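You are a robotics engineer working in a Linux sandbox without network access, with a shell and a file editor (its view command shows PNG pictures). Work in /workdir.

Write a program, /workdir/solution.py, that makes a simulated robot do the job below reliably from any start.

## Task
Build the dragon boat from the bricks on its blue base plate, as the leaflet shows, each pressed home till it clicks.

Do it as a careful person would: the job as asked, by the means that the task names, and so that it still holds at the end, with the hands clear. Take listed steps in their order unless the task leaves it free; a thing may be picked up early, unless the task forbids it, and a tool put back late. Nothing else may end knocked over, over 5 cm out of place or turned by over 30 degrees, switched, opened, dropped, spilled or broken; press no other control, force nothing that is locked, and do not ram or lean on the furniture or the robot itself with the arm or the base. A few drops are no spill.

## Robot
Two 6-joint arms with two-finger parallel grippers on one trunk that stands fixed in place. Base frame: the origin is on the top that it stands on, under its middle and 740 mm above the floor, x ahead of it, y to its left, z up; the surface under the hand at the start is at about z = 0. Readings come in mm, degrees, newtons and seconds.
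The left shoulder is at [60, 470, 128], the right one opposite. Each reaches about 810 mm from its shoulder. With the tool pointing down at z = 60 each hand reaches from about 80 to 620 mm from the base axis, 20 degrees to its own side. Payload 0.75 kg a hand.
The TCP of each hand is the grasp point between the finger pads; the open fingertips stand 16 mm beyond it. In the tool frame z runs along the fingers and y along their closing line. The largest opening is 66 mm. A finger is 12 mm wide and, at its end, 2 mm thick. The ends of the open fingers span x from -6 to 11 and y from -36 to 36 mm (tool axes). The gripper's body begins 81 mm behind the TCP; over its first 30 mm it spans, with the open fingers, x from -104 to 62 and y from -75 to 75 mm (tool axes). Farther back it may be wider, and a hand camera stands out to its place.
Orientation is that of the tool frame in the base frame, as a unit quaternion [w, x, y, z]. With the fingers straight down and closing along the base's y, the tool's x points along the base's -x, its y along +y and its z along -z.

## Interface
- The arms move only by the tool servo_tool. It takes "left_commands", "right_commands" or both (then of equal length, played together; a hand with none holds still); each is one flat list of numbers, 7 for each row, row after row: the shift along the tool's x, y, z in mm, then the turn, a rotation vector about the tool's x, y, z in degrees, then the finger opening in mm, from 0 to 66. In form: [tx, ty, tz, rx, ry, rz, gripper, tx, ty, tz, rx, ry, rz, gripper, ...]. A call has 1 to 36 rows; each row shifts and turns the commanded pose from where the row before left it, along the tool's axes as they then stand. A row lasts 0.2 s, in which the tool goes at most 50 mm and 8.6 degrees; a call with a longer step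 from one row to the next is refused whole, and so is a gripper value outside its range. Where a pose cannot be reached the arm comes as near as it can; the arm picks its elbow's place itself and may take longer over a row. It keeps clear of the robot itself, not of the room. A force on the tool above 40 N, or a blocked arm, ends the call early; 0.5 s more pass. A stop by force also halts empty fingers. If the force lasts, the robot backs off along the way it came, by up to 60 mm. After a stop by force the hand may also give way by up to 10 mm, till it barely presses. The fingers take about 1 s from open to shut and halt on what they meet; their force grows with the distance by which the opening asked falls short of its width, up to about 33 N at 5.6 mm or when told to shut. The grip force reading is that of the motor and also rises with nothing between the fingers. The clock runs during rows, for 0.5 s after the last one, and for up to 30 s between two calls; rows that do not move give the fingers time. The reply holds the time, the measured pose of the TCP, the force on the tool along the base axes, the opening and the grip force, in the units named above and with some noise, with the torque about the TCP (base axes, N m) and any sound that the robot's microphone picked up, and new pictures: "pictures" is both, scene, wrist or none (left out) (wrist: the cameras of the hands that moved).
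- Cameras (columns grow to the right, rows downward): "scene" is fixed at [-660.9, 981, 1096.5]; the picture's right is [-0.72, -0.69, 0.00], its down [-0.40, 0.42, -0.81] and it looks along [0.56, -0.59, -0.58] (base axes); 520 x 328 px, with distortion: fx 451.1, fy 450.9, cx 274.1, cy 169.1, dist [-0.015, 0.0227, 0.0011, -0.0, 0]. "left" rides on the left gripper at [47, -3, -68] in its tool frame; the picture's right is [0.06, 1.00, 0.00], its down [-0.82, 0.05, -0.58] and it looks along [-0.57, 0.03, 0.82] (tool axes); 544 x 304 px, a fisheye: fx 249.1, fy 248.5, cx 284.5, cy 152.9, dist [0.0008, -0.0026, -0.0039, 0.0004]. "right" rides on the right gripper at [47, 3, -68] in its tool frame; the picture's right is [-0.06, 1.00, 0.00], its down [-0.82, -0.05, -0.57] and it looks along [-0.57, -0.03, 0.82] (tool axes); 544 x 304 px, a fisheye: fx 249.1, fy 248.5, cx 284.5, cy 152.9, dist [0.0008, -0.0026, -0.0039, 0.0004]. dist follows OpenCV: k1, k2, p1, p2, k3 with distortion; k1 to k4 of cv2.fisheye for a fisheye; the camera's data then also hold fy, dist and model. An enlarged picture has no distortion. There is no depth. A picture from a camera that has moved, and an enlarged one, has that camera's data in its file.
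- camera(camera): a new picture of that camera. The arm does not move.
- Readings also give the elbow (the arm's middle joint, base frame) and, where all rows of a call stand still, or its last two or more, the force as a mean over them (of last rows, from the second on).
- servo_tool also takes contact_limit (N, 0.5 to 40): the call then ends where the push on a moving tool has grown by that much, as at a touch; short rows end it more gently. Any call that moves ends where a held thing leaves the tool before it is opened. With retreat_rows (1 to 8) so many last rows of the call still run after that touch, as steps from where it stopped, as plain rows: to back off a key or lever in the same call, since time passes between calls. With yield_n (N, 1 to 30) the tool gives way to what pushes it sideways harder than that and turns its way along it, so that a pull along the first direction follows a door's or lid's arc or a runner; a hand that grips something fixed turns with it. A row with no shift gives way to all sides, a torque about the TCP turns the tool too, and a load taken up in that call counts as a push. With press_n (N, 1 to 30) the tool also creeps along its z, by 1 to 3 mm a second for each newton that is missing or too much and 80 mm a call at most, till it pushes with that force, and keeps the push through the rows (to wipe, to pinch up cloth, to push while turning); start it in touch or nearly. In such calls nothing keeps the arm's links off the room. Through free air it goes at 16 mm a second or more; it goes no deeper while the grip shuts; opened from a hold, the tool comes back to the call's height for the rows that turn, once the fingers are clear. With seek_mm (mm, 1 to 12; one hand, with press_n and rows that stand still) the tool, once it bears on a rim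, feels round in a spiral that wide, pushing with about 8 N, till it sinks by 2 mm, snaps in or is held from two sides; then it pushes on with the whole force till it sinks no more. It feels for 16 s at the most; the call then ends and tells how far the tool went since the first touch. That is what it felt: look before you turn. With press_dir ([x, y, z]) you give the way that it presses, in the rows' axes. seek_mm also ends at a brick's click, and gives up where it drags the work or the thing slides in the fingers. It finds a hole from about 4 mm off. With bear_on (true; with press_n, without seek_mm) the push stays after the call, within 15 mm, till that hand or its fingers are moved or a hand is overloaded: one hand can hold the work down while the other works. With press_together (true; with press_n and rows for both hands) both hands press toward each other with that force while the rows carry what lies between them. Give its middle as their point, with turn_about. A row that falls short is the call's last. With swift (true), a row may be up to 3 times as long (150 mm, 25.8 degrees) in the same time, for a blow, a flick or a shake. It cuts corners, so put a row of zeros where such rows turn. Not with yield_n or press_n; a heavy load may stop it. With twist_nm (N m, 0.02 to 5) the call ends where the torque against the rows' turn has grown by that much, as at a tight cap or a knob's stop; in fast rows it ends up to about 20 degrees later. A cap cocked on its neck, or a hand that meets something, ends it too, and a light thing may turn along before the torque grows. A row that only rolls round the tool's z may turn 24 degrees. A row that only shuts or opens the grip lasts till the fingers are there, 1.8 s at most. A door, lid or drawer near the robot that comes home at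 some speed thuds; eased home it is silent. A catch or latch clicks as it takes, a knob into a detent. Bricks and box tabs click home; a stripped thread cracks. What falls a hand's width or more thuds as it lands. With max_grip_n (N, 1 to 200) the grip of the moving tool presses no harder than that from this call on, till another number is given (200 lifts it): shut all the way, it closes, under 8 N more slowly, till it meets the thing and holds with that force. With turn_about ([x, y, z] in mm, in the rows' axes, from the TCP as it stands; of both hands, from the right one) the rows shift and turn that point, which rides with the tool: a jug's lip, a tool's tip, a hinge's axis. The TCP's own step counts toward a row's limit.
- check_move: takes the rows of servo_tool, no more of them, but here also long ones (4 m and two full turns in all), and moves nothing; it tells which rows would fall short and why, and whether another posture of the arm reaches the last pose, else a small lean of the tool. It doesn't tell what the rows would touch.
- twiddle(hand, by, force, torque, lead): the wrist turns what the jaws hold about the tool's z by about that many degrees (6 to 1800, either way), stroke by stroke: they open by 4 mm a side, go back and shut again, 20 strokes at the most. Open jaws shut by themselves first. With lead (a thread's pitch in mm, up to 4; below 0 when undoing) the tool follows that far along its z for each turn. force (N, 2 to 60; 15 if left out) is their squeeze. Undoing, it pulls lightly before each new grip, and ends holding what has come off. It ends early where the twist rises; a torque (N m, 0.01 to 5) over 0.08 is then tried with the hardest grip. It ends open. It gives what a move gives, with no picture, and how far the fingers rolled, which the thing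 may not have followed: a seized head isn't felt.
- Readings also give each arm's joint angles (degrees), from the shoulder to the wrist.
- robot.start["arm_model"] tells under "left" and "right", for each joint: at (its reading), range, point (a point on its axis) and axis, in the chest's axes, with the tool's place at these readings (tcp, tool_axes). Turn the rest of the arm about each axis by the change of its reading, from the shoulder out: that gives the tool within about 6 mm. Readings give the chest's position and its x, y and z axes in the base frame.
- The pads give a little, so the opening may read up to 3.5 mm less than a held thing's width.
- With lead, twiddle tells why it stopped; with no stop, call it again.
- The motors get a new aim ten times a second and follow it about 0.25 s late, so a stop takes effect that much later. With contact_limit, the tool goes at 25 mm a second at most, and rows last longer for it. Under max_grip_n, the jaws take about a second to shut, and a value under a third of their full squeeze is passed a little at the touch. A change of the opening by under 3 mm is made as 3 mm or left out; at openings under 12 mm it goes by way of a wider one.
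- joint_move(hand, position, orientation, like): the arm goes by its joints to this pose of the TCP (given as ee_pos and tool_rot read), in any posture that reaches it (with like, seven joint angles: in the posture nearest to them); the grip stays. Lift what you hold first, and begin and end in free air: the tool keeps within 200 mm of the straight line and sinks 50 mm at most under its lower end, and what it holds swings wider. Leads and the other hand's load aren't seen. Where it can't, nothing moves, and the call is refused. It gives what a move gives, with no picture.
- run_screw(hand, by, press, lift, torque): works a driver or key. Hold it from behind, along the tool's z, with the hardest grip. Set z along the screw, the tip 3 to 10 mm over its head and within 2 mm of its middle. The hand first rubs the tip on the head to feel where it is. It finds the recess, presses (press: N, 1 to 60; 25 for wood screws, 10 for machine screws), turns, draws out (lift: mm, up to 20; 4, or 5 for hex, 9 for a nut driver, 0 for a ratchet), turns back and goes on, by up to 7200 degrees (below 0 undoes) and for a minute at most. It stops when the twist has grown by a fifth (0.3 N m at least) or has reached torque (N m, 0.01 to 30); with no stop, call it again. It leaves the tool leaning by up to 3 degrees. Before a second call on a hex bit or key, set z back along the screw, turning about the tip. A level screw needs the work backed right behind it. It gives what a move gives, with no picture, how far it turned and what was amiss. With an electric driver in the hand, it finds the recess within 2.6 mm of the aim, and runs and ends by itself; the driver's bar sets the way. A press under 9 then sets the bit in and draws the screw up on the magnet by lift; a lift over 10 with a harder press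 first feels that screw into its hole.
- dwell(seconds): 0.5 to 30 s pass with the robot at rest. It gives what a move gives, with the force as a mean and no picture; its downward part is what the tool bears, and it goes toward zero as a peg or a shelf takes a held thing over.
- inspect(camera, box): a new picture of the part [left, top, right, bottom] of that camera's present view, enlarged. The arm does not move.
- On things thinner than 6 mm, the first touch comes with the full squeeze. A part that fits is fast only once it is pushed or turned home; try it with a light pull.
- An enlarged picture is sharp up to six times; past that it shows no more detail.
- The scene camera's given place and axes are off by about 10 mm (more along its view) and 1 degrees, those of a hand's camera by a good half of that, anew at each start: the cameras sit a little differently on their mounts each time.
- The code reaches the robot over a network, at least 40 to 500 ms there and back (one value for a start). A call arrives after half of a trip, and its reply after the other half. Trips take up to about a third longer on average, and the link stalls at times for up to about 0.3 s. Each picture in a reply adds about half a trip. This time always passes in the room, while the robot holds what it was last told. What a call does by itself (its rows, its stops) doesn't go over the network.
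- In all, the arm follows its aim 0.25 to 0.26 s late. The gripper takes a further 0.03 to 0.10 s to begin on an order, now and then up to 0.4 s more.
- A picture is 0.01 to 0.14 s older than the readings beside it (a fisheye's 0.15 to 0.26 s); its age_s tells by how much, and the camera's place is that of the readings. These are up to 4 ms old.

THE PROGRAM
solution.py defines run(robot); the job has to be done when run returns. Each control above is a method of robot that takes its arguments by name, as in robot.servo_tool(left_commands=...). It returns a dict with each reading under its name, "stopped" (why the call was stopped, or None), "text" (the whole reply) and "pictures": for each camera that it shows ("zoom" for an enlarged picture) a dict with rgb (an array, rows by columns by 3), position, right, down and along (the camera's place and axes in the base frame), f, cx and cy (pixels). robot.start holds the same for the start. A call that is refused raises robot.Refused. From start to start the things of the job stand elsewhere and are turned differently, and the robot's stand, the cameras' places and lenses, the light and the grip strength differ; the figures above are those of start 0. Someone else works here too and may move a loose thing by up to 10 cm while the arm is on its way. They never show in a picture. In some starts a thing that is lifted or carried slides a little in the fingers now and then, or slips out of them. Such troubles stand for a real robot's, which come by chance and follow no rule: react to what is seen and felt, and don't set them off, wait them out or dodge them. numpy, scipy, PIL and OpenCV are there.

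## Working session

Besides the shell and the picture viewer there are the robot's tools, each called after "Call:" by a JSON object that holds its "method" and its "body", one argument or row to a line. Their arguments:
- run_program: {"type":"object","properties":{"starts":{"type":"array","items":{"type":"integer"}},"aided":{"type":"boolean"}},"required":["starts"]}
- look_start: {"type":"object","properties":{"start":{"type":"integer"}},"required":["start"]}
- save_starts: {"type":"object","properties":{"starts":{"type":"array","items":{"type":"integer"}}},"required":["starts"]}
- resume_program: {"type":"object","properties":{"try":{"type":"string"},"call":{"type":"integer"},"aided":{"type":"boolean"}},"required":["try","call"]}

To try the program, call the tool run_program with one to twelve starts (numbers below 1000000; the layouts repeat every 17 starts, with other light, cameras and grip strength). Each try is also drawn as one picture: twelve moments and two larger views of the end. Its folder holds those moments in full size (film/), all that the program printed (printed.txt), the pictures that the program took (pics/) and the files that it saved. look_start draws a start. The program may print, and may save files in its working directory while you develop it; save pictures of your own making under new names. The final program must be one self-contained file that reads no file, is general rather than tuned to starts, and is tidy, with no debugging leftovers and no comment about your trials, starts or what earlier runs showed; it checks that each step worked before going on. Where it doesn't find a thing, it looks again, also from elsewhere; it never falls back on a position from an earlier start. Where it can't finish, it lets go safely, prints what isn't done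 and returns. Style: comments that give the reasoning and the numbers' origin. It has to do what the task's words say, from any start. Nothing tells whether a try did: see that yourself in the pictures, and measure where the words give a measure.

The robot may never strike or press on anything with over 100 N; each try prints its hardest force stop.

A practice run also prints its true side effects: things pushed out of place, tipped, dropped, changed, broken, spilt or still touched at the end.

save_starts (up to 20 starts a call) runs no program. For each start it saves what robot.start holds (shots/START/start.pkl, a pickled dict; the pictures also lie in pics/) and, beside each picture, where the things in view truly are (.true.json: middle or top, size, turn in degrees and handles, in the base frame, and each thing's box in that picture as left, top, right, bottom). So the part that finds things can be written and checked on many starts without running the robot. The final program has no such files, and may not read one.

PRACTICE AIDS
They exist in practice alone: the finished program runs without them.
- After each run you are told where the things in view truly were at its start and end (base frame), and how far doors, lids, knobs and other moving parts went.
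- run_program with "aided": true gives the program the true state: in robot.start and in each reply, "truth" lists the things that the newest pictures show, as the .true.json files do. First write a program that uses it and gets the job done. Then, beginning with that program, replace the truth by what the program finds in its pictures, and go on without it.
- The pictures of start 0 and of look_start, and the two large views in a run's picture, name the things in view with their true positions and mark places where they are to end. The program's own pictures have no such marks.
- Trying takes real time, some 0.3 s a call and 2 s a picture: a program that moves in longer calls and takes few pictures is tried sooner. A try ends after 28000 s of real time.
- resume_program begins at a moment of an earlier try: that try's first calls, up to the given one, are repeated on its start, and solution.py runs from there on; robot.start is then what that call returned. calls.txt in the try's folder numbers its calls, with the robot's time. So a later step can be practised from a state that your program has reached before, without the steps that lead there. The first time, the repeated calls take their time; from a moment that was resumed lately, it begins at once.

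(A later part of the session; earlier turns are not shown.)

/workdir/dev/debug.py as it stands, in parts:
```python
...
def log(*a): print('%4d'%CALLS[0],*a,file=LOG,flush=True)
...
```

```bash
cd /workdir && cat > dev/lg.sh <<'E'
#!/bin/bash
# lg.sh RUN [from] [to]: compact log
sed -E "s/\{'press_n': ([0-9]+), 'seek_mm': ([0-9.]+)\}/seek/; s/'the (left|right) tool went since the first touch: /went/; s/, 'stopped in row [0-9]+ \((left|right) hand\): (.{14})[^']*'/ STOP \2/; s/ +/ /g; s/\[ /[/g" /workdir/runs/$1/log.txt | awk -v a=${2:-0} -v b=${3:-99999} '$1>=a && $1<=b'
E
chmod +x dev/lg.sh; dev/lg.sh 018_start0 | head -125
```

```text
 16 find_boat [242.4 5.7 5.7 4.1 -0.9 -90.6]
 59 calibrated [228.2 -3.5 9.3 0.2 -0.1 -90.2] [array([1.8, -0.2, -0.7, -4.3, -0.1, 0.8]), array([-0.2, 0.2, -0.5, -0.3, -0.2, 0.8])]
 85 survey 20 missing []
 85 take left red 2x4 brick [234.5 162.1 9.6 1. 0.7 67.3] grip [0. 0. 7. 0. -0. 180.]
 97 held [-0.4 0.2 0.1 0.2 -0.1] q 0.93 g 30.4
 97 press left red 2x4 brick
 100 rel [-0.9 1. 28.9 0.1 -0.2 -0.6] hand [-0.4 0.2 -0.1 0. -0.1] q 0.91 0.98 plate [228.2 -3.8 9.5 -90. ]
 103 rel [0.8 0.8 14.4 0.3 -0.3 -0.1] hand [-0.5 0.2 -0.1 -0.1 -0.1] q 0.93 0.98 plate [228.4 -4. 9.4 -90. ]
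 107 rel [0.5 0.5 6.4 -0.1 0.1 -0.1] hand [-0.5 0.2 -0.1 -0.1 -0.1] q 0.95 0.94 plate [228. -4. 9.8 -90. ]
 108 send seek t294 F [-0.9, 2.8, 0.5] g 30.4 [went[-1.3, 2.8, -5.3]', 'heard: click' STOP it sank and be]
 109 rel [-0.1 -0. -0.1 -0.3 0.3 0. ] hand [-0.1 0.2 -0.6 2.6 -0.1] q 0.92 0.95 plate [228.4 -5.2 9.5 -90.1]
 112 BUILT 1 [0. -0. -0. -0.1 -0. 0. ] 0.95
 112 take right red 2x2 brick [415.2 -180.3 7.7 0.6 -0.7 -152.3] grip [0. 0. 7. 0. -0. 180.]
 132 held [0.6 -0.1 -0.3 0.2 0. ] q 0.89 g 30.4
 132 press right red 2x2 brick
 136 rel [0.5 4. 30.2 0.8 0.1 0.5] hand [0.4 -0.1 -0.7 0.2 0.2] q 0.91 0.95 plate [228. -5. 9.5 -90.3]
 140 rel [4. 0.3 26.8 -0. -0.3 -0.1] hand [0.4 -0.1 -0.7 0.2 0.3] q 0.90 0.96 plate [228.1 -4.9 9.6 -90.3]
 142 rel [3.7 1.3 28.2 0.2 -0.3 0.1] hand [0.4 -0.1 -0.6 0.2 0.3] q 0.91 0.94 plate [228. -5.1 9.6 -90.3]
 144 rel [2.2 1.1 28.2 0.2 0.1 0. ] hand [0.4 -0.1 -0.7 0.3 0.4] q 0.91 0.94 plate [228.2 -4.6 9.4 -90.3]
 150 rel [2.5 1.2 6.8 0.3 0. 0. ] hand [0.4 -0.1 -0.8 0.3 0.3] q 0.91 0.96 plate [227.9 -4.9 9.5 -90.3]
 153 rel [2.3 0.6 7.2 0.1 0.1 -0. ] hand [0.4 -0.1 -0.8 0.4 0.3] q 0.92 0.97 plate [227.9 -4.9 9.6 -90.3]
 154 send seek t393 F [0.4, 2.0, 0.4] g 30.4 [went[-1.2, 1.7, -4.4]', 'heard: click' STOP it sank and be]
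 155 rel [-0.4 0.1 0. 0.6 0.5 -0.5] hand [0.3 -0.1 -1. 0.1 0.4] q 0.97 0.96 plate [228.2 -3.5 9.7 -90.3]
 158 BUILT 2 [-0.2 0. -0.1 0.4 0.2 -0.1] 0.95
 158 take left red 2x4 brick [318.9 195.2 9.8 -0.1 -0.2 -91.6] grip [0. 0. 7. 0. -0. 0.]
 180 held [0.6 -0.2 0.3 -0.1 0.2] q 0.86 g 30.4
 180 press left red 2x4 brick
 184 rel [-0.6 1.1 30.6 0.2 0.8 -0.3] hand [0.8 -0.2 0.1 0.2 0.2] q 0.90 0.94 plate [229.3 -2.9 9.3 -90.2]
 188 rel [1.6 0.5 27.8 0.2 0.2 -0. ] hand [0.7 -0.2 0.2 0.1 0.2] q 0.91 0.93 plate [229.5 -2.9 9.5 -90.2]
 194 rel [2.6 0.7 6.3 0.1 0.4 0.2] hand [0.7 -0.2 0.2 0. 0.2] q 0.93 0.93 plate [229.3 -2. 9.8 -90.4]
 195 send seek t485 F [1.2, -4.9, 2.2] g 30.4 [went[-1.0, 2.3, -4.7]', 'heard: click' STOP it sank and be]
 196 rel [0.3 0.1 -0.1 0.5 -0.3 -0.1] hand [0.9 -0.2 -0. 1.7 0.5] q 0.93 0.93 plate [229.9 -5.1 9.5 -90.3]
 199 BUILT 3 [0.2 0.1 -0.1 0.3 -0.1 -0.1] 0.94
 199 take left yellow 2x4 brick [384.4 148.2 10.3 -0.7 -0.1 26. ] grip [0. 0. 7. 0. -0. 0.]
 214 held [0.2 -0.1 0.4 0.1 0. ] q 0.93 g 30.4
 214 press left yellow 2x4 brick
 216 rel [-2.8 3.1 29.4 1. 1.1 0.1] hand [0.3 -0.2 0.3 0.4 -0.1] q 0.88 0.93 plate [228.7 -5.4 9.7 -90.3]
 219 rel [0.2 0.6 14.9 0.3 0.1 -0.2] hand [0.3 -0.2 0.3 0.3 -0.1] q 0.90 0.94 plate [228.9 -5.6 9.7 -90.3]
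 221 rel [-0.3 0.2 6.2 0.2 0.4 -0.2] hand [0.3 -0.2 0.3 0.3 -0.1] q 0.89 0.96 plate [228.7 -5.3 9.8 -90.3]
 222 send seek t547 F [-1.4, 3.5, -0.1] g 30.4 [went[-1.6, 2.6, -4.7]', 'heard: click' STOP it sank and be]
 223 rel [0.4 0.1 -0.2 0.1 -0.2 0. ] hand [0.4 -0.2 -0.1 1.3 0.2] q 0.87 0.96 plate [228.7 -5.5 9.8 -90.2]
 226 BUILT 4 [0.3 0. -0.3 -0.1 -0.2 0.1] 0.93
 226 take right yellow 2x4 brick [319.8 -223.5 7.5 -0.1 -0.1 -93.5] grip [0. 0. 7. 0. -0. 180.]
 250 held [0.3 -0.1 -0.7 0.1 0.3] q 0.86 g 30.4
 250 press right yellow 2x4 brick
 254 rel [0.9 3.2 30.2 -0.2 -0.3 0.4] hand [0.2 -0.1 -0.7 0.1 0.6] q 0.93 0.90 plate [228.3 -5.4 9.6 -90.5]
 258 rel [3.7 0.8 26.7 0.2 0. -0. ] hand [0.2 -0. -0.7 0. 0.7] q 0.94 0.91 plate [228.5 -5.7 9.6 -90.5]
 261 rel [3.5 0.6 27.9 0.2 -0.2 0.1] hand [0.2 -0. -0.7 0.1 0.7] q 0.93 0.91 plate [228.5 -5.2 9.6 -90.5]
 263 rel [2.3 1. 27.2 0.3 -0.1 0.1] hand [0.3 -0. -0.7 0.1 0.7] q 0.93 0.92 plate [228.4 -5.6 9.5 -90.5]
 266 rel [2.4 0.9 7.4 0.3 -0.1 0.2] hand [0.2 -0. -0.7 0. 0.7] q 0.95 0.94 plate [228.4 -5.8 9.7 -90.4]
 267 send seek t650 F [2.2, 2.7, 11.6] g 30.4 [went[-0.8, 1.3, -0.6]']
 269 rel [3.7 -4.4 16.2 -0.3 -2.5 -0.6] hand [-0. -0.1 -1.2 -1.1 0.9] q 0.92 0.91 plate [226.3 -8.6 9.7 -90.2]
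 277 rel [2.2 0.6 27. 0. 0.2 0.1] hand [0. -0. -1.2 -1.1 0.9] q 0.93 0.89 plate [226.4 -8.6 9.4 -90.2]
 280 rel [2.7 1.2 6.4 0.3 -0.1 0.2] hand [0. -0. -1.2 -1.1 0.9] q 0.94 0.92 plate [226.1 -8.6 9.6 -90.2]
 289 rel [3.4 1.1 6.4 0.2 -0. 0.1] hand [0. -0. -1.2 -1.1 0.9] q 0.94 0.92 plate [226.2 -8.6 9.6 -90.2]
 292 rel [3.3 0.5 7.9 0.1 -0.1 0.1] hand [0. -0. -1.2 -1.1 0.9] q 0.94 0.92 plate [226.4 -8.8 9.6 -90.2]
 294 rel [3.5 0.5 8.1 0.1 -0.2 0.1] hand [0. -0. -1.2 -1.1 0.8] q 0.95 0.92 plate [226.3 -8.7 9.6 -90.2]
 295 send seek t718 F [0.4, -5.9, 8.8] g 30.4 [went[0.3, -1.1, -0.3]']
 297 rel [8.3 -6. 15. -0.4 -3.3 0.8] hand [-0.2 -0. -1.4 -2.7 0.8] q 0.91 0.90 plate [226.8 -8.1 9.7 -90. ]
 303 rel [5. 0.8 28.5 0.1 0.1 0.1] hand [-0.2 -0. -1.4 -2.6 0.7] q 0.92 0.90 plate [226.8 -8.3 9.6 -90. ]
 305 rel [5. 0.8 27.2 0.1 -0. 0.1] hand [-0.2 -0. -1.4 -2.6 0.7] q 0.92 0.90 plate [226.9 -8.1 9.4 -90. ]
 307 rel [5.1 0.7 26.8 0. -0.2 0.1] hand [-0.2 -0. -1.4 -2.6 0.7] q 0.93 0.89 plate [226.8 -8.3 9.9 -90. ]
 309 rel [4.5 0.8 27.3 0. -0.1 0.1] hand [-0.2 -0. -1.4 -2.6 0.7] q 0.92 0.90 plate [226.7 -8.3 9.5 -90. ]
 313 rel [4.1 1.2 6.6 0.2 -0. 0.1] hand [-0.2 -0. -1.4 -2.5 0.7] q 0.93 0.91 plate [226.7 -8.2 9.5 -90. ]
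 316 rel [4.1 0.6 6.8 0.1 0. 0.1] hand [-0.2 -0. -1.4 -2.5 0.7] q 0.93 0.91 plate [226.7 -8.4 9.7 -90. ]
 317 send seek t771 F [-2.8, -14.2, 22.3] g 30.4 [went[0.0, 0.5, -0.2]']
 319 rel [7. -7.6 8.6 -0.2 -2.6 1.3] hand [-0.2 -0.1 -1.5 -3.1 0.7] q 0.92 0.92 plate [226.6 -8.4 9.7 -90. ]
 325 rel [3. 0. 27.6 0. -0.2 0.3] hand [-0.2 -0. -1.4 -3. 0.6] q 0.92 0.89 plate [226.5 -8.4 9.7 -90. ]
 328 rel [2.6 0.7 7.7 0.1 0.2 0.1] hand [-0.2 -0. -1.4 -3. 0.6] q 0.95 0.91 plate [226.6 -8.5 9.9 -90. ]
 329 send seek t808 F [-1.0, -9.2, 11.1] g 30.4 [went[0.5, -0.3, -0.2]']
 331 rel [5. -7.4 15.2 -0.1 -2.1 1. ] hand [-0.3 -0.1 -1.4 -4. 0.6] q 0.92 0.90 plate [227. -7.4 9.7 -89.8]
 337 rel [3.2 2. 27.5 0.3 0.1 0.1] hand [-0.3 -0.1 -1.4 -3.9 0.5] q 0.92 0.88 plate [227.2 -7.3 9.4 -89.8]
 341 rel [2.9 1.6 6.5 0. -0.2 0. ] hand [-0.3 -0. -1.4 -3.8 0.6] q 0.94 0.90 plate [227.1 -7.5 9.6 -89.8]
 342 send seek t848 F [0.1, -9.0, 10.7] g 30.4 [went[1.3, -2.4, 0.0]']
 344 rel [5.4 -7.3 16.5 -0. -1.9 1.1] hand [-0.4 -0.1 -1.3 -4.7 0.6] q 0.92 0.90 plate [227.7 -4.8 10.7 -89.6]
 350 rel [3.3 -1. 29.7 0. 0.2 0.1] hand [-0.3 -0. -1.3 -4.6 0.6] q 0.91 0.89 plate [227.8 -4.6 9.7 -89.6]
 352 rel [2.7 -0.3 28.7 0.1 -0.1 0.1] hand [-0.4 -0. -1.3 -4.6 0.6] q 0.92 0.87 plate [228.1 -4.9 9.6 -89.6]
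 357 rel [2.9 -0.6 6.7 0.3 0.1 0.2] hand [-0.4 -0. -1.3 -4.6 0.5] q 0.93 0.91 plate [227.7 -4.6 9.7 -89.6]
 358 send seek t890 F [1.9, 5.6, 5.2] g 30.4 [went[-0.6, -1.2, -4.6]', 'heard: click' STOP it sank and be]
 359 rel [-0.3 -0. -0.2 0.2 0.3 -0.1] hand [-0.3 -0. -1.3 -3.9 0.5] q 0.93 0.91 plate [227.6 -6.8 9.6 -89.5]
 362 BUILT 5 [-0.2 -0. -0.2 0.1 0.2 -0. ] 0.95
 362 take right yellow 2x4 brick [403.2 -241.2 8.4 0.1 0.7 162. ] grip [0. 0. 7. 0. -0. 180.]
 377 held [0.3 -0. -0.1 0.1 0.1] q 0.90 g 30.4
 377 press right yellow 2x4 brick
 381 rel [1.1 2.3 31.5 0.5 -0.6 0.3] hand [0.3 -0.1 -0.2 -0.1 0.1] q 0.93 0.93 plate [227.4 -6.6 10. -89.4]
 384 rel [3.6 -0.2 27.9 0.2 -0.3 0.1] hand [0.2 -0.1 -0.2 -0.1 0.1] q 0.92 0.94 plate [227.5 -6.9 9.6 -89.4]
 387 rel [3.1 0. 26.7 0. -0.1 -0. ] hand [0.2 -0.1 -0.2 -0.1 0.1] q 0.92 0.93 plate [227.3 -6.7 9.7 -89.4]
 391 rel [3.4 0.9 6.8 -0. -0.1 0.2] hand [0.3 -0.1 -0.2 -0. 0.1] q 0.93 0.93 plate [227.5 -6.8 9.8 -89.4]
 393 rel [2.6 1.3 6.5 0. -0. 0.2] hand [0.2 -0.1 -0.2 -0.1 0.2] q 0.93 0.95 plate [227.5 -6.7 9.9 -89.4]
 397 rel [2.9 1. 7.4 0.1 -0. 0.3] hand [0.2 -0.1 -0.2 -0.1 0.2] q 0.93 0.93 plate [227.6 -7. 9.5 -89.4]
 399 rel [3.9 0.7 7.3 0.1 -0.2 0.2] hand [0.2 -0.1 -0.2 -0. 0.1] q 0.93 0.92 plate [227.4 -7.1 9.7 -89.4]
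 400 send seek t980 F [-0.9, -3.0, -1.0] g 30.4 [went[-2.0, 1.6, -4.4]', 'heard: click' STOP it sank and be]
 401 rel [-0.3 -0. -0.1 0.7 0.2 -0.2] hand [0.1 -0.1 -0.4 -0.5 0.4] q 0.93 0.95 plate [227.3 -7.4 9.7 -89.5]
 404 BUILT 6 [-0.1 -0. -0.1 0.4 0.1 -0.1] 0.96
 404 take right brown 2x6 plate [303.3 -336.1 8.4 0.3 2.2 146.4] grip [0. 0. 2.5 0. -0. 180. ]
 417 held [0.7 -0. -0.1 0.2 0.1] q 0.91 g 30.7
 417 press right brown 2x6 plate
 422 rel [3.2 -1.4 22.8 -0.9 -0.5 -0.1] hand [0.7 -0.1 -0.1 0.3 0. ] q 0.91 0.88 plate [227.9 -6.8 9.4 -89.6]
 424 rel [1.7 -0.1 12.8 -0.3 -0.2 0.2] hand [0.7 -0.1 -0.1 0.3 0. ] q 0.90 0.87 plate [227.8 -6.9 9.5 -89.6]
 431 rel [2.4 0.2 14. 0.2 -0.2 -0.1] hand [0.7 -0.1 -0.1 0.3 0. ] q 0.90 0.87 plate [227.8 -7. 9.5 -89.6]
 433 rel [2.2 0.2 14.1 0.2 -0.2 0.2] hand [0.7 -0.1 -0.1 0.2 0. ] q 0.91 0.87 plate [227.7 -6.8 9.6 -89.6]
 440 rel [1.8 0.1 14.7 0. -0.2 0.1] hand [0.7 -0.1 -0.1 0.2 0. ] q 0.91 0.87 plate [227.7 -6.8 9.6 -89.6]
 442 rel [1.6 0.4 8.1 0.3 -0.1 0.1] hand [0.7 -0.1 -0.1 0.3 0. ] q 0.91 0.87 plate [227.7 -7.2 9.3 -89.6]
 444 rel [2. -0.1 7.7 0.2 -0.3 0.1] hand [0.7 -0.1 -0.1 0.3 0. ] q 0.91 0.88 plate [227.6 -6.9 9.4 -89.6]
 450 rel [1.4 -0.8 6.5 -0.1 -0.2 0. ] hand [0.7 -0.1 -0.1 0.3 0.1] q 0.91 0.89 plate [227.7 -6.9 9.6 -89.6]
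 452 rel [1.5 -0. 8.4 0. -0.2 0.2] hand [0.7 -0.1 -0.1 0.3 0. ] q 0.91 0.88 plate [227.7 -7. 9.4 -89.6]
 453 send seek t1098 F [-0.2, 3.9, 10.3] g 30.7 [went[-0.3, 1.0, -0.7]']
 455 rel [0.9 -3.2 16.9 -1.1 1.2 0.7] hand [0.7 -0.1 -0.3 1.5 0.4] q 0.91 0.88 plate [227. -5. 10. -89.8]
 460 rel [1.7 0.2 16.1 0.1 -0.2 0.1] hand [0.7 -0.1 -0.3 1.5 0.5] q 0.91 0.87 plate [226.8 -5.5 9.6 -89.8]
 462 rel [2. -0.4 15.8 -0.1 -0.3 0.1] hand [0.7 -0.1 -0.3 1.6 0.6] q 0.91 0.89 plate [226.7 -5.4 9.5 -89.8]
 467 rel [1.6 0.2 13.5 0.1 -0.3 0.3] hand [0.7 -0.1 -0.3 1.5 0.7] q 0.91 0.89 plate [226.7 -5.5 9.6 -89.7]
 469 rel [1.6 0.3 13.6 0.1 -0.3 0.3] hand [0.7 -0.1 -0.3 1.5 0.7] q 0.92 0.88 plate [226.7 -5.4 9.6 -89.8]
 474 rel [1.6 0.3 7.2 -0.1 -0.1 -0. ] hand [0.7 -0.1 -0.3 1.5 0.7] q 0.91 0.89 plate [226.9 -5.7 9.7 -89.7]
 478 rel [1.7 -0.9 6.4 -0.1 -0.2 0. ] hand [0.7 -0.1 -0.3 1.5 0.7] q 0.91 0.89 plate [226.7 -5.4 9.7 -89.8]
 484 rel [2.1 0. 7.8 0.2 -0.2 0. ] hand [0.7 -0.1 -0.3 1.5 0.7] q 0.91 0.89 plate [226.9 -5.5 9.3 -89.8]
 486 rel [1.6 -0.7 7.9 -0. -0.1 0. ] hand [0.7 -0.1 -0.3 1.5 0.7] q 0.91 0.90 plate [227. -5.4 9.6 -89.8]
 487 send seek t1174 F [0.5, 3.4, 8.5] g 30.7 [went[-0.5, 0.8, -0.7]']
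 489 rel [1.3 -8.6 17.6 -1.3 1.8 0.8] hand [0.8 -0.1 -0.5 3.1 1. ] q 0.91 0.89 plate [226.6 -1.1 9.8 -90. ]
 498 rel [1.8 -1.5 15.9 0.2 -0.3 0.1] hand [0.8 -0.1 -0.5 3.1 1.2] q 0.91 0.88 plate [226.6 -1.5 9.5 -90. ]
 503 rel [1.6 -2.5 14.1 -0.2 -0.2 0.1] hand [0.8 -0. -0.5 3.1 1.3] q 0.91 0.88 plate [226.5 -1.3 9.6 -90. ]
 505 rel [1.7 -1.3 14.4 0.1 -0.3 0.2] hand [0.8 -0. -0.5 3.1 1.3] q 0.92 0.88 plate [226.3 -1.3 9.5 -90. ]
 507 rel [0.8 -1.3 13.9 0.2 0. 0.1] hand [0.8 -0.1 -0.5 3.1 1.3] q 0.92 0.89 plate [226.6 -1.1 9.6 -90. ]
 510 rel [2.1 -1.3 7.3 0.1 -0.4 0.2] hand [0.8 -0. -0.6 3.1 1.3] q 0.92 0.88 plate [226.3 -1.4 9.3 -90. ]
 512 rel [2. -1.2 6.4 0.1 -0.4 0.2] hand [0.8 -0. -0.6 3.1 1.4] q 0.92 0.89 plate [226.8 -1.2 9.6 -90. ]
 515 rel [1.6 -1.6 6.6 0. -0.2 -0. ] hand [0.8 -0. -0.5 3.1 1.4] q 0.92 0.88 plate [226.5 -1.3 9.5 -90. ]
```

```bash
cd /workdir && dev/lg.sh 018_start0 516 | awk '/rel/{prev=$0; if(after){print; after=0}; next} /seek/{print prev; print; after=1; next} {print}' | cut -c1-150 | head -75; tail -1 runs/018_start0/log.txt
```

```text
 517 rel [1.5 -1.8 7.1 -0. -0.2 -0. ] hand [0.8 -0. -0.5 3.1 1.4] q 0.92 0.88 plate [226.5 -1.3 9.5 -90. ]
 518 send seek t1242 F [-2.1, -1.5, 11.3] g 30.7 [went[-0.3, 0.6, -0.6]']
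 520 rel [0.5 -7.1 15.6 -1.3 1.2 0.3] hand [0.8 -0. -0.7 4.4 1.6] q 0.91 0.88 plate [226.6 0.8 9.8 -90.1]
 543 rel [1.4 1.1 7.3 -0. 0. 0.2] hand [0.8 -0. -0.7 4.4 1.7] q 0.91 0.90 plate [226.7 0.7 9.6 -90. ]
 544 send seek t1303 F [0.9, -4.7, 10.9] g 30.7 [went[0.0, 1.0, -0.7]']
 546 rel [-4.5 -4.2 14.5 -0.7 1.1 0.1] hand [0.9 -0. -0.8 5.6 1.8] q 0.91 0.86 plate [227.1 6.7 9.9 -90.2]
 585 rel [2.4 -0.4 7. -0.1 -0.2 0.1] hand [0.9 -0. -0.8 5.6 1.9] q 0.92 0.89 plate [226.9 6.7 9.6 -90.2]
 586 send seek t1395 F [-0.7, 3.2, 13.1] g 30.7 [went[-0.4, 0.8, -0.6]']
 588 rel [0.7 -7. 16.3 -0.7 1.5 0.6] hand [1. -0. -0.9 7.3 1.8] q 0.91 0.88 plate [227.8 10.9 9.7 -90.3]
 618 rel [-0.2 -0.6 7.3 0. -0.1 0.1] hand [0.9 -0. -1. 7.3 1.8] q 0.93 0.87 plate [227.9 11. 9.6 -90.3]
 619 send seek t1461 F [1.6, 6.2, 3.0] g 30.7 [went[-1.3, -2.7, -4.6]', 'heard: click' STOP it sank and be]
 620 rel [0. 0.1 0. 0.2 0.1 -0.1] hand [1. 0. -1. 8.3 2. ] q 0.91 0.86 plate [228.4 10.9 9.6 -90.3]
 623 BUILT 7 [0. 0.1 0. 0.7 -0. -0.2] 0.98
 623 take right brown 2x6 plate [379.9 -91.2 9.3 -1.4 1.3 -90.2] grip [0. 0. 2.5 0. -0. 180. ]
 644 held [0.4 -0.1 0.4 0. -0. ] q 0.91 g 30.7
 644 press right brown 2x6 plate
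 662 rel [2.7 -0.4 7.5 0. -0.3 -0. ] hand [0.4 -0.1 0.4 0.2 -0. ] q 0.93 0.88 plate [226.6 12. 9.9 -90.1]
 663 send seek t1559 F [1.2, 2.8, 10.6] g 30.7 [went[-0.1, 0.8, -0.7]']
 665 rel [1.8 -3.9 18. -1.5 1.4 0.4] hand [0.4 -0.1 0.2 1.8 0.4] q 0.93 0.90 plate [225.9 13.1 9.9 -90.2]
 704 rel [1.6 0.2 7.4 0.2 -0.2 0.1] hand [0.4 -0.1 0.2 1.8 0.8] q 0.94 0.90 plate [225.9 13.2 9.7 -90.2]
 705 send seek t1652 F [-0.4, 3.0, 9.3] g 30.7 [went[-0.6, 0.9, -0.8]']
 707 rel [1.6 -5.8 18.7 -1. 1.5 0.9] hand [0.4 -0.1 0. 3.1 1.1] q 0.93 0.91 plate [225.6 17.7 9.7 -90.4]
 733 rel [2. -1. 7.4 0.1 -0.3 -0. ] hand [0.4 -0. 0. 3.1 1.5] q 0.94 0.90 plate [225.6 17.7 9.8 -90.4]
 734 send seek t1719 F [-1.8, -0.1, 11.8] g 30.7 [went[0.0, 1.1, -0.7]']
 736 rel [4.3 -8.9 15.5 -1.2 1.5 0.7] hand [0.5 -0.1 -0.2 4.6 1.7] q 0.93 0.91 plate [225. 20.8 9.9 -90.6]
 765 rel [2.1 1.2 7.1 0.1 -0.3 0. ] hand [0.5 -0. -0.2 4.6 1.9] q 0.94 0.90 plate [224.8 21. 9.9 -90.6]
 766 send seek t1796 F [5.2, 3.1, 12.3] g 30.7 [went[2.1, 1.2, -0.3]']
 768 rel [-7. -0. 13.5 -1. 1.6 -0.4] hand [0.6 -0. -0.3 6.4 2. ] q 0.94 0.91 plate [224.9 21.4 10.2 -90.6]
 785 rel [2.4 -0.2 6.8 0. -0.1 0. ] hand [0.6 -0. -0.3 6.4 2.3] q 0.95 0.90 plate [224.8 20.8 9.9 -90.6]
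 786 send seek t1845 F [-2.0, -9.0, 8.6] g 30.7 [went[0.3, 0.3, -0.6]']
 788 rel [1.8 -6. 15. -1.4 1.5 0.1] hand [0.6 -0. -0.5 7.9 2.4] q 0.94 0.91 plate [224.7 25.8 9.9 -90.7]
 799 rel [0.1 0.4 7.1 0.1 -0.2 0.2] hand [0.6 0. -0.5 7.8 2.5] q 0.95 0.89 plate [224.9 25.7 9.8 -90.7]
 800 send seek t1881 F [1.8, 5.7, 4.9] g 30.7 [went[-0.3, -4.2, -4.3]', 'heard: pop, click' STOP it sank and be]
 801 rel [-0. 0.1 0.3 1.8 0.3 0.2] hand [0.7 0. -0.6 8.9 2.7] q 0.95 0.87 plate [225.2 25.9 9.6 -90.5]
 802 send {} t1884 F [0.2, -0.3, 1.1] g 35.8 ['heard: pop']
 804 BUILT 8 [-0. 0.2 0.1 1.2 0. 0.2] 0.98
 804 take left green 2x2 brick [432.1 261.8 10.6 0.6 0.5 -177.6] grip [0. 0. 7. 0. -0. 180.]
 818 held [-0.8 0.1 0. 0.1 0.2] q 0.92 g 30.4
 818 press left green 2x2 brick
 827 rel [0.9 0.4 7.1 -0. -0.2 -0.1] hand [-0.9 0.2 -0.2 0.3 0.4] q 0.92 0.90 plate [223.6 22.4 9.9 -90.3]
 828 send seek t1949 F [0.6, -0.6, -0.2] g 30.4 [went[5.2, -3.3, -0.4]', 'heard: pop, click, pop' STOP it sank and be]
 829 rel [6.8 6.8 3.5 -0.6 -0.1 0.1] hand [-0.8 0.2 -0.3 1.7 0.4] q 0.92 0.93 plate [223.8 22.7 9.8 -90.3]
 832 BUILT 9 [-1.5 0.4 -1.8 0.2 4. -1.2] 0.21
 832 take left white 2x2 brick [275.4 264.8 9.3 -0.3 -0.2 94.2] grip [0. 0. 7. 0. -0. 180.]
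 841 send {} t1974 F [2.6, -2.5, -0.5] g 30.4 ['heard: click']
 843 held [-0.4 0.2 -0.5 0.2 -0. ] q 0.80 g 30.4
 843 press left white 2x2 brick
 856 rel [-0.1 0.7 6.8 0.1 -0. 0. ] hand [-0.5 0.2 -0.7 0.2 0.2] q 0.92 0.69 plate [224.1 22.7 10. -90.3]
 857 send seek t2020 F [-1.6, 1.7, -1.0] g 30.4 [went[-0.4, 3.1, -4.7]', 'heard: click' STOP it sank and be]
 858 rel [-0.3 0.1 -0.7 0.3 0.1 -0.2] hand [-0.3 0.2 -0.8 1.7 0.2] q 0.90 0.74 plate [225.5 22.1 10.3 -90.6]
 861 BUILT 10 [-0.2 0. -0.5 0.1 0.1 -0. ] 0.93
 861 take left white 2x2 brick [407.8 209. 10.4 -0.4 0.8 157.5] grip [0. 0. 7. 0. -0. 180.]
 874 held [-0.7 0.2 -0.1 0.1 -0. ] q 0.82 g 30.4
 874 press left white 2x2 brick
 886 rel [0.3 0.5 6.3 0.1 -0.1 -0.2] hand [-0.7 0.1 -0.2 0. 0.1] q 0.91 0.80 plate [225.4 22.3 9.8 -90.7]
 887 send seek t2088 F [0.8, -2.0, 1.3] g 30.4 [went[-2.2, 3.6, -5.0]', 'heard: click, click' STOP it sank and be]
 888 rel [-0.2 0.1 -0.5 0.4 0.2 0.5] hand [-0.4 0.1 -0.5 2.9 0.5] q 0.88 0.85 plate [225.1 23. 10.1 -90.8]
 891 BUILT 11 [-0.1 -0.1 -0.4 -0.1 0.1 0.6] 0.93
 891 take right green 2x2 brick [318.3 -18.8 7.8 -0.1 -0.4 2. ] grip [0. 0. 7. 0. -0. 0.]
 908 held [0.3 0.1 -0. -0.1 -0.2] q 0.89 g 30.4
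 908 press right green 2x2 brick
 924 rel [-0.3 0.6 6.9 -0.1 -0. 0. ] hand [0.4 0.1 -0.1 -0.2 -0.2] q 0.93 0.84 plate [224.8 23.6 9.9 -91. ]
 925 send seek t2182 F [-1.5, 5.7, 8.7] g 30.4 [went[0.0, -1.4, 0.0]']
 927 rel [12.2 6.6 18.5 -0.8 -1. 0.3] hand [0.4 0.1 -0.1 -0.4 -0.1] q 0.92 0.92 plate [224.8 23.5 10. -91. ]
 940 rel [-0.7 0.3 7.7 0. 0.2 0.2] hand [0.4 0.1 -0.2 -0.5 -0.1] q 0.94 0.83 plate [224.7 23.8 10. -91. ]
 941 send seek t2224 F [-1.2, 7.2, 10.7] g 30.4 [went[-0.3, -1.3, 0.1]']
 943 rel [11.9 5.2 18.5 -0.7 -1.1 0. ] hand [0.3 0.1 -0.2 -0.8 0. ] q 0.92 0.90 plate [225. 23.7 10. -91. ]
 955 rel [1.4 0.7 6.7 -0. -0. -0.1] hand [0.3 0.1 -0.2 -0.9 -0.1] q 0.94 0.83 plate [224.9 23.5 9.9 -91. ]
 956 send seek t2266 F [-0.9, 1.1, 6.2] g 30.4 [went[3.3, -3.9, -0.1]']
 958 rel [12.3 8.3 19. -0.6 -1. -0. ] hand [0.4 0. -0.2 -1.1 -0. ] q 0.92 0.91 plate [224.8 23.8 10. -91. ]
 969 rel [-1.9 0.6 7.7 0. -0.1 0.1] hand [0.3 0.1 -0.2 -1.1 -0. ] q 0.93 0.85 plate [224.9 23.7 10. -91. ]
 970 send seek t2302 F [1.3, 4.1, 5.2] g 30.4 [went[-1.8, 9.9, -4.8]', 'heard: click, click' STOP it sank and be]
 971 rel [-15.7 -0. -0.7 0.3 -0.1 -0.5] hand [0.1 0.1 -0.5 -3.1 0.2] q 0.93 0.89 plate [224.5 23.2 9.6 -90.8]
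 974 BUILT 12 [-0.3 -0.3 0.2 0. 0.5 -0.6] 0.42
 974 take left green 2x2 slope [302.4 357.5 7.5 0.8 -0.6 138.6] grip [0. 0. 7. 0. -0. 180.]
1284 cpu 89
```

View /workdir/runs/018_start0/film.png

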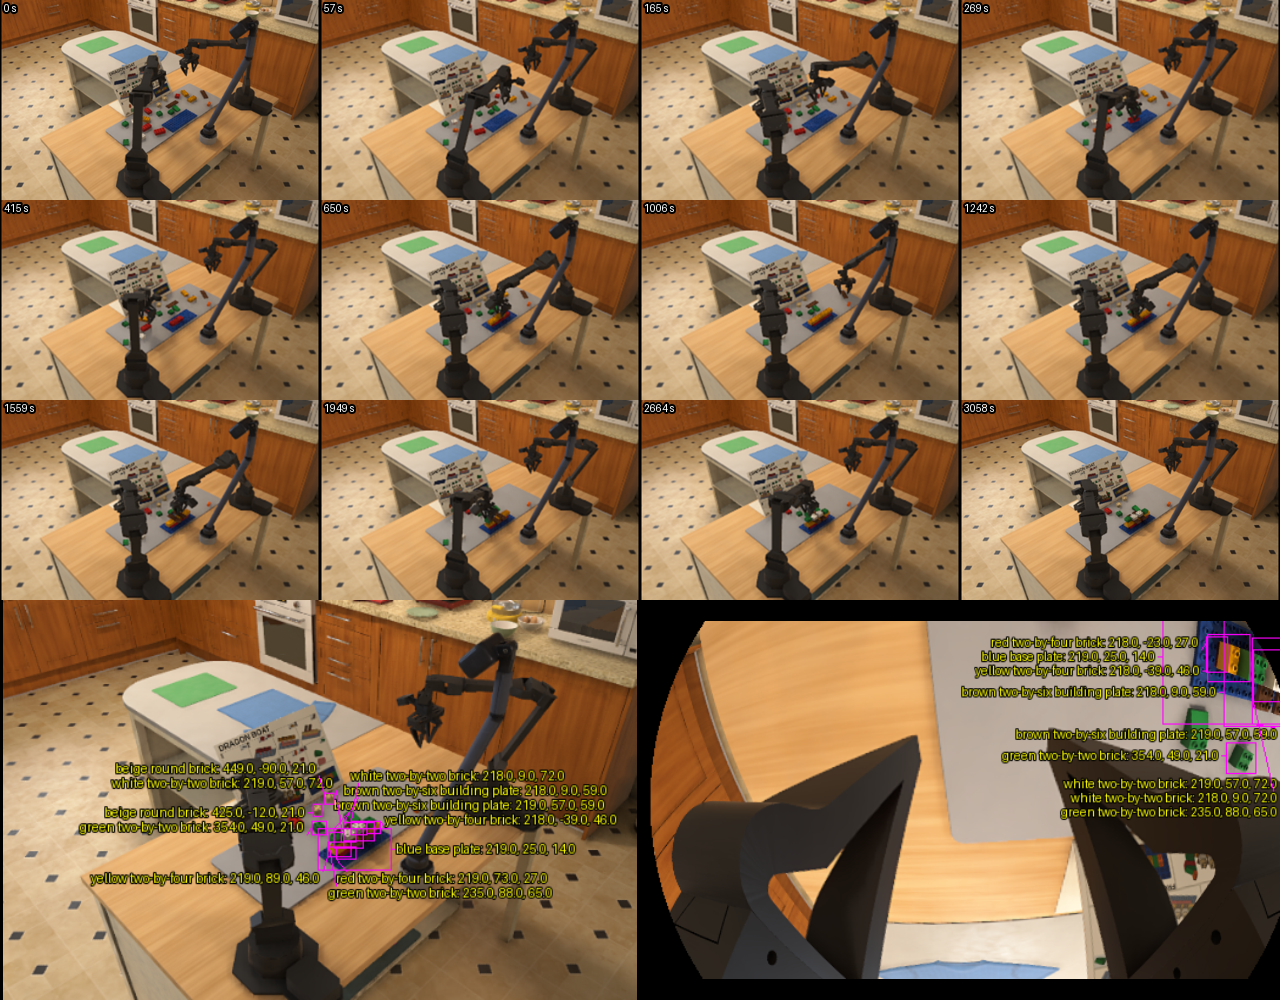

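```bash
cd /workdir && wc -l dev/src/*.py dev/debug.py && cat dev/mk.sh
```

```text
   68 dev/src/10_geom.py
  160 dev/src/20_shapes.py
  127 dev/src/30_vision.py
  134 dev/src/35_recognise.py
  192 dev/src/40_arm.py
   50 dev/src/50_calibrate.py
  133 dev/src/60_scene.py
  134 dev/src/70_plan.py
  309 dev/src/80_builder.py
   11 dev/src/90_run.py
   66 dev/debug.py
 1384 total
#!/bin/bash
# mk.sh [experiment.py]: builds solution.py from the sources (+ debugging + experiment)
cd /workdir
if [ "$1" = final ]; then cat dev/src/*.py > solution.py; else cat dev/src/*.py dev/debug.py $1 > solution.py; fi
python -c "import ast;ast.parse(open('solution.py').read())"
```

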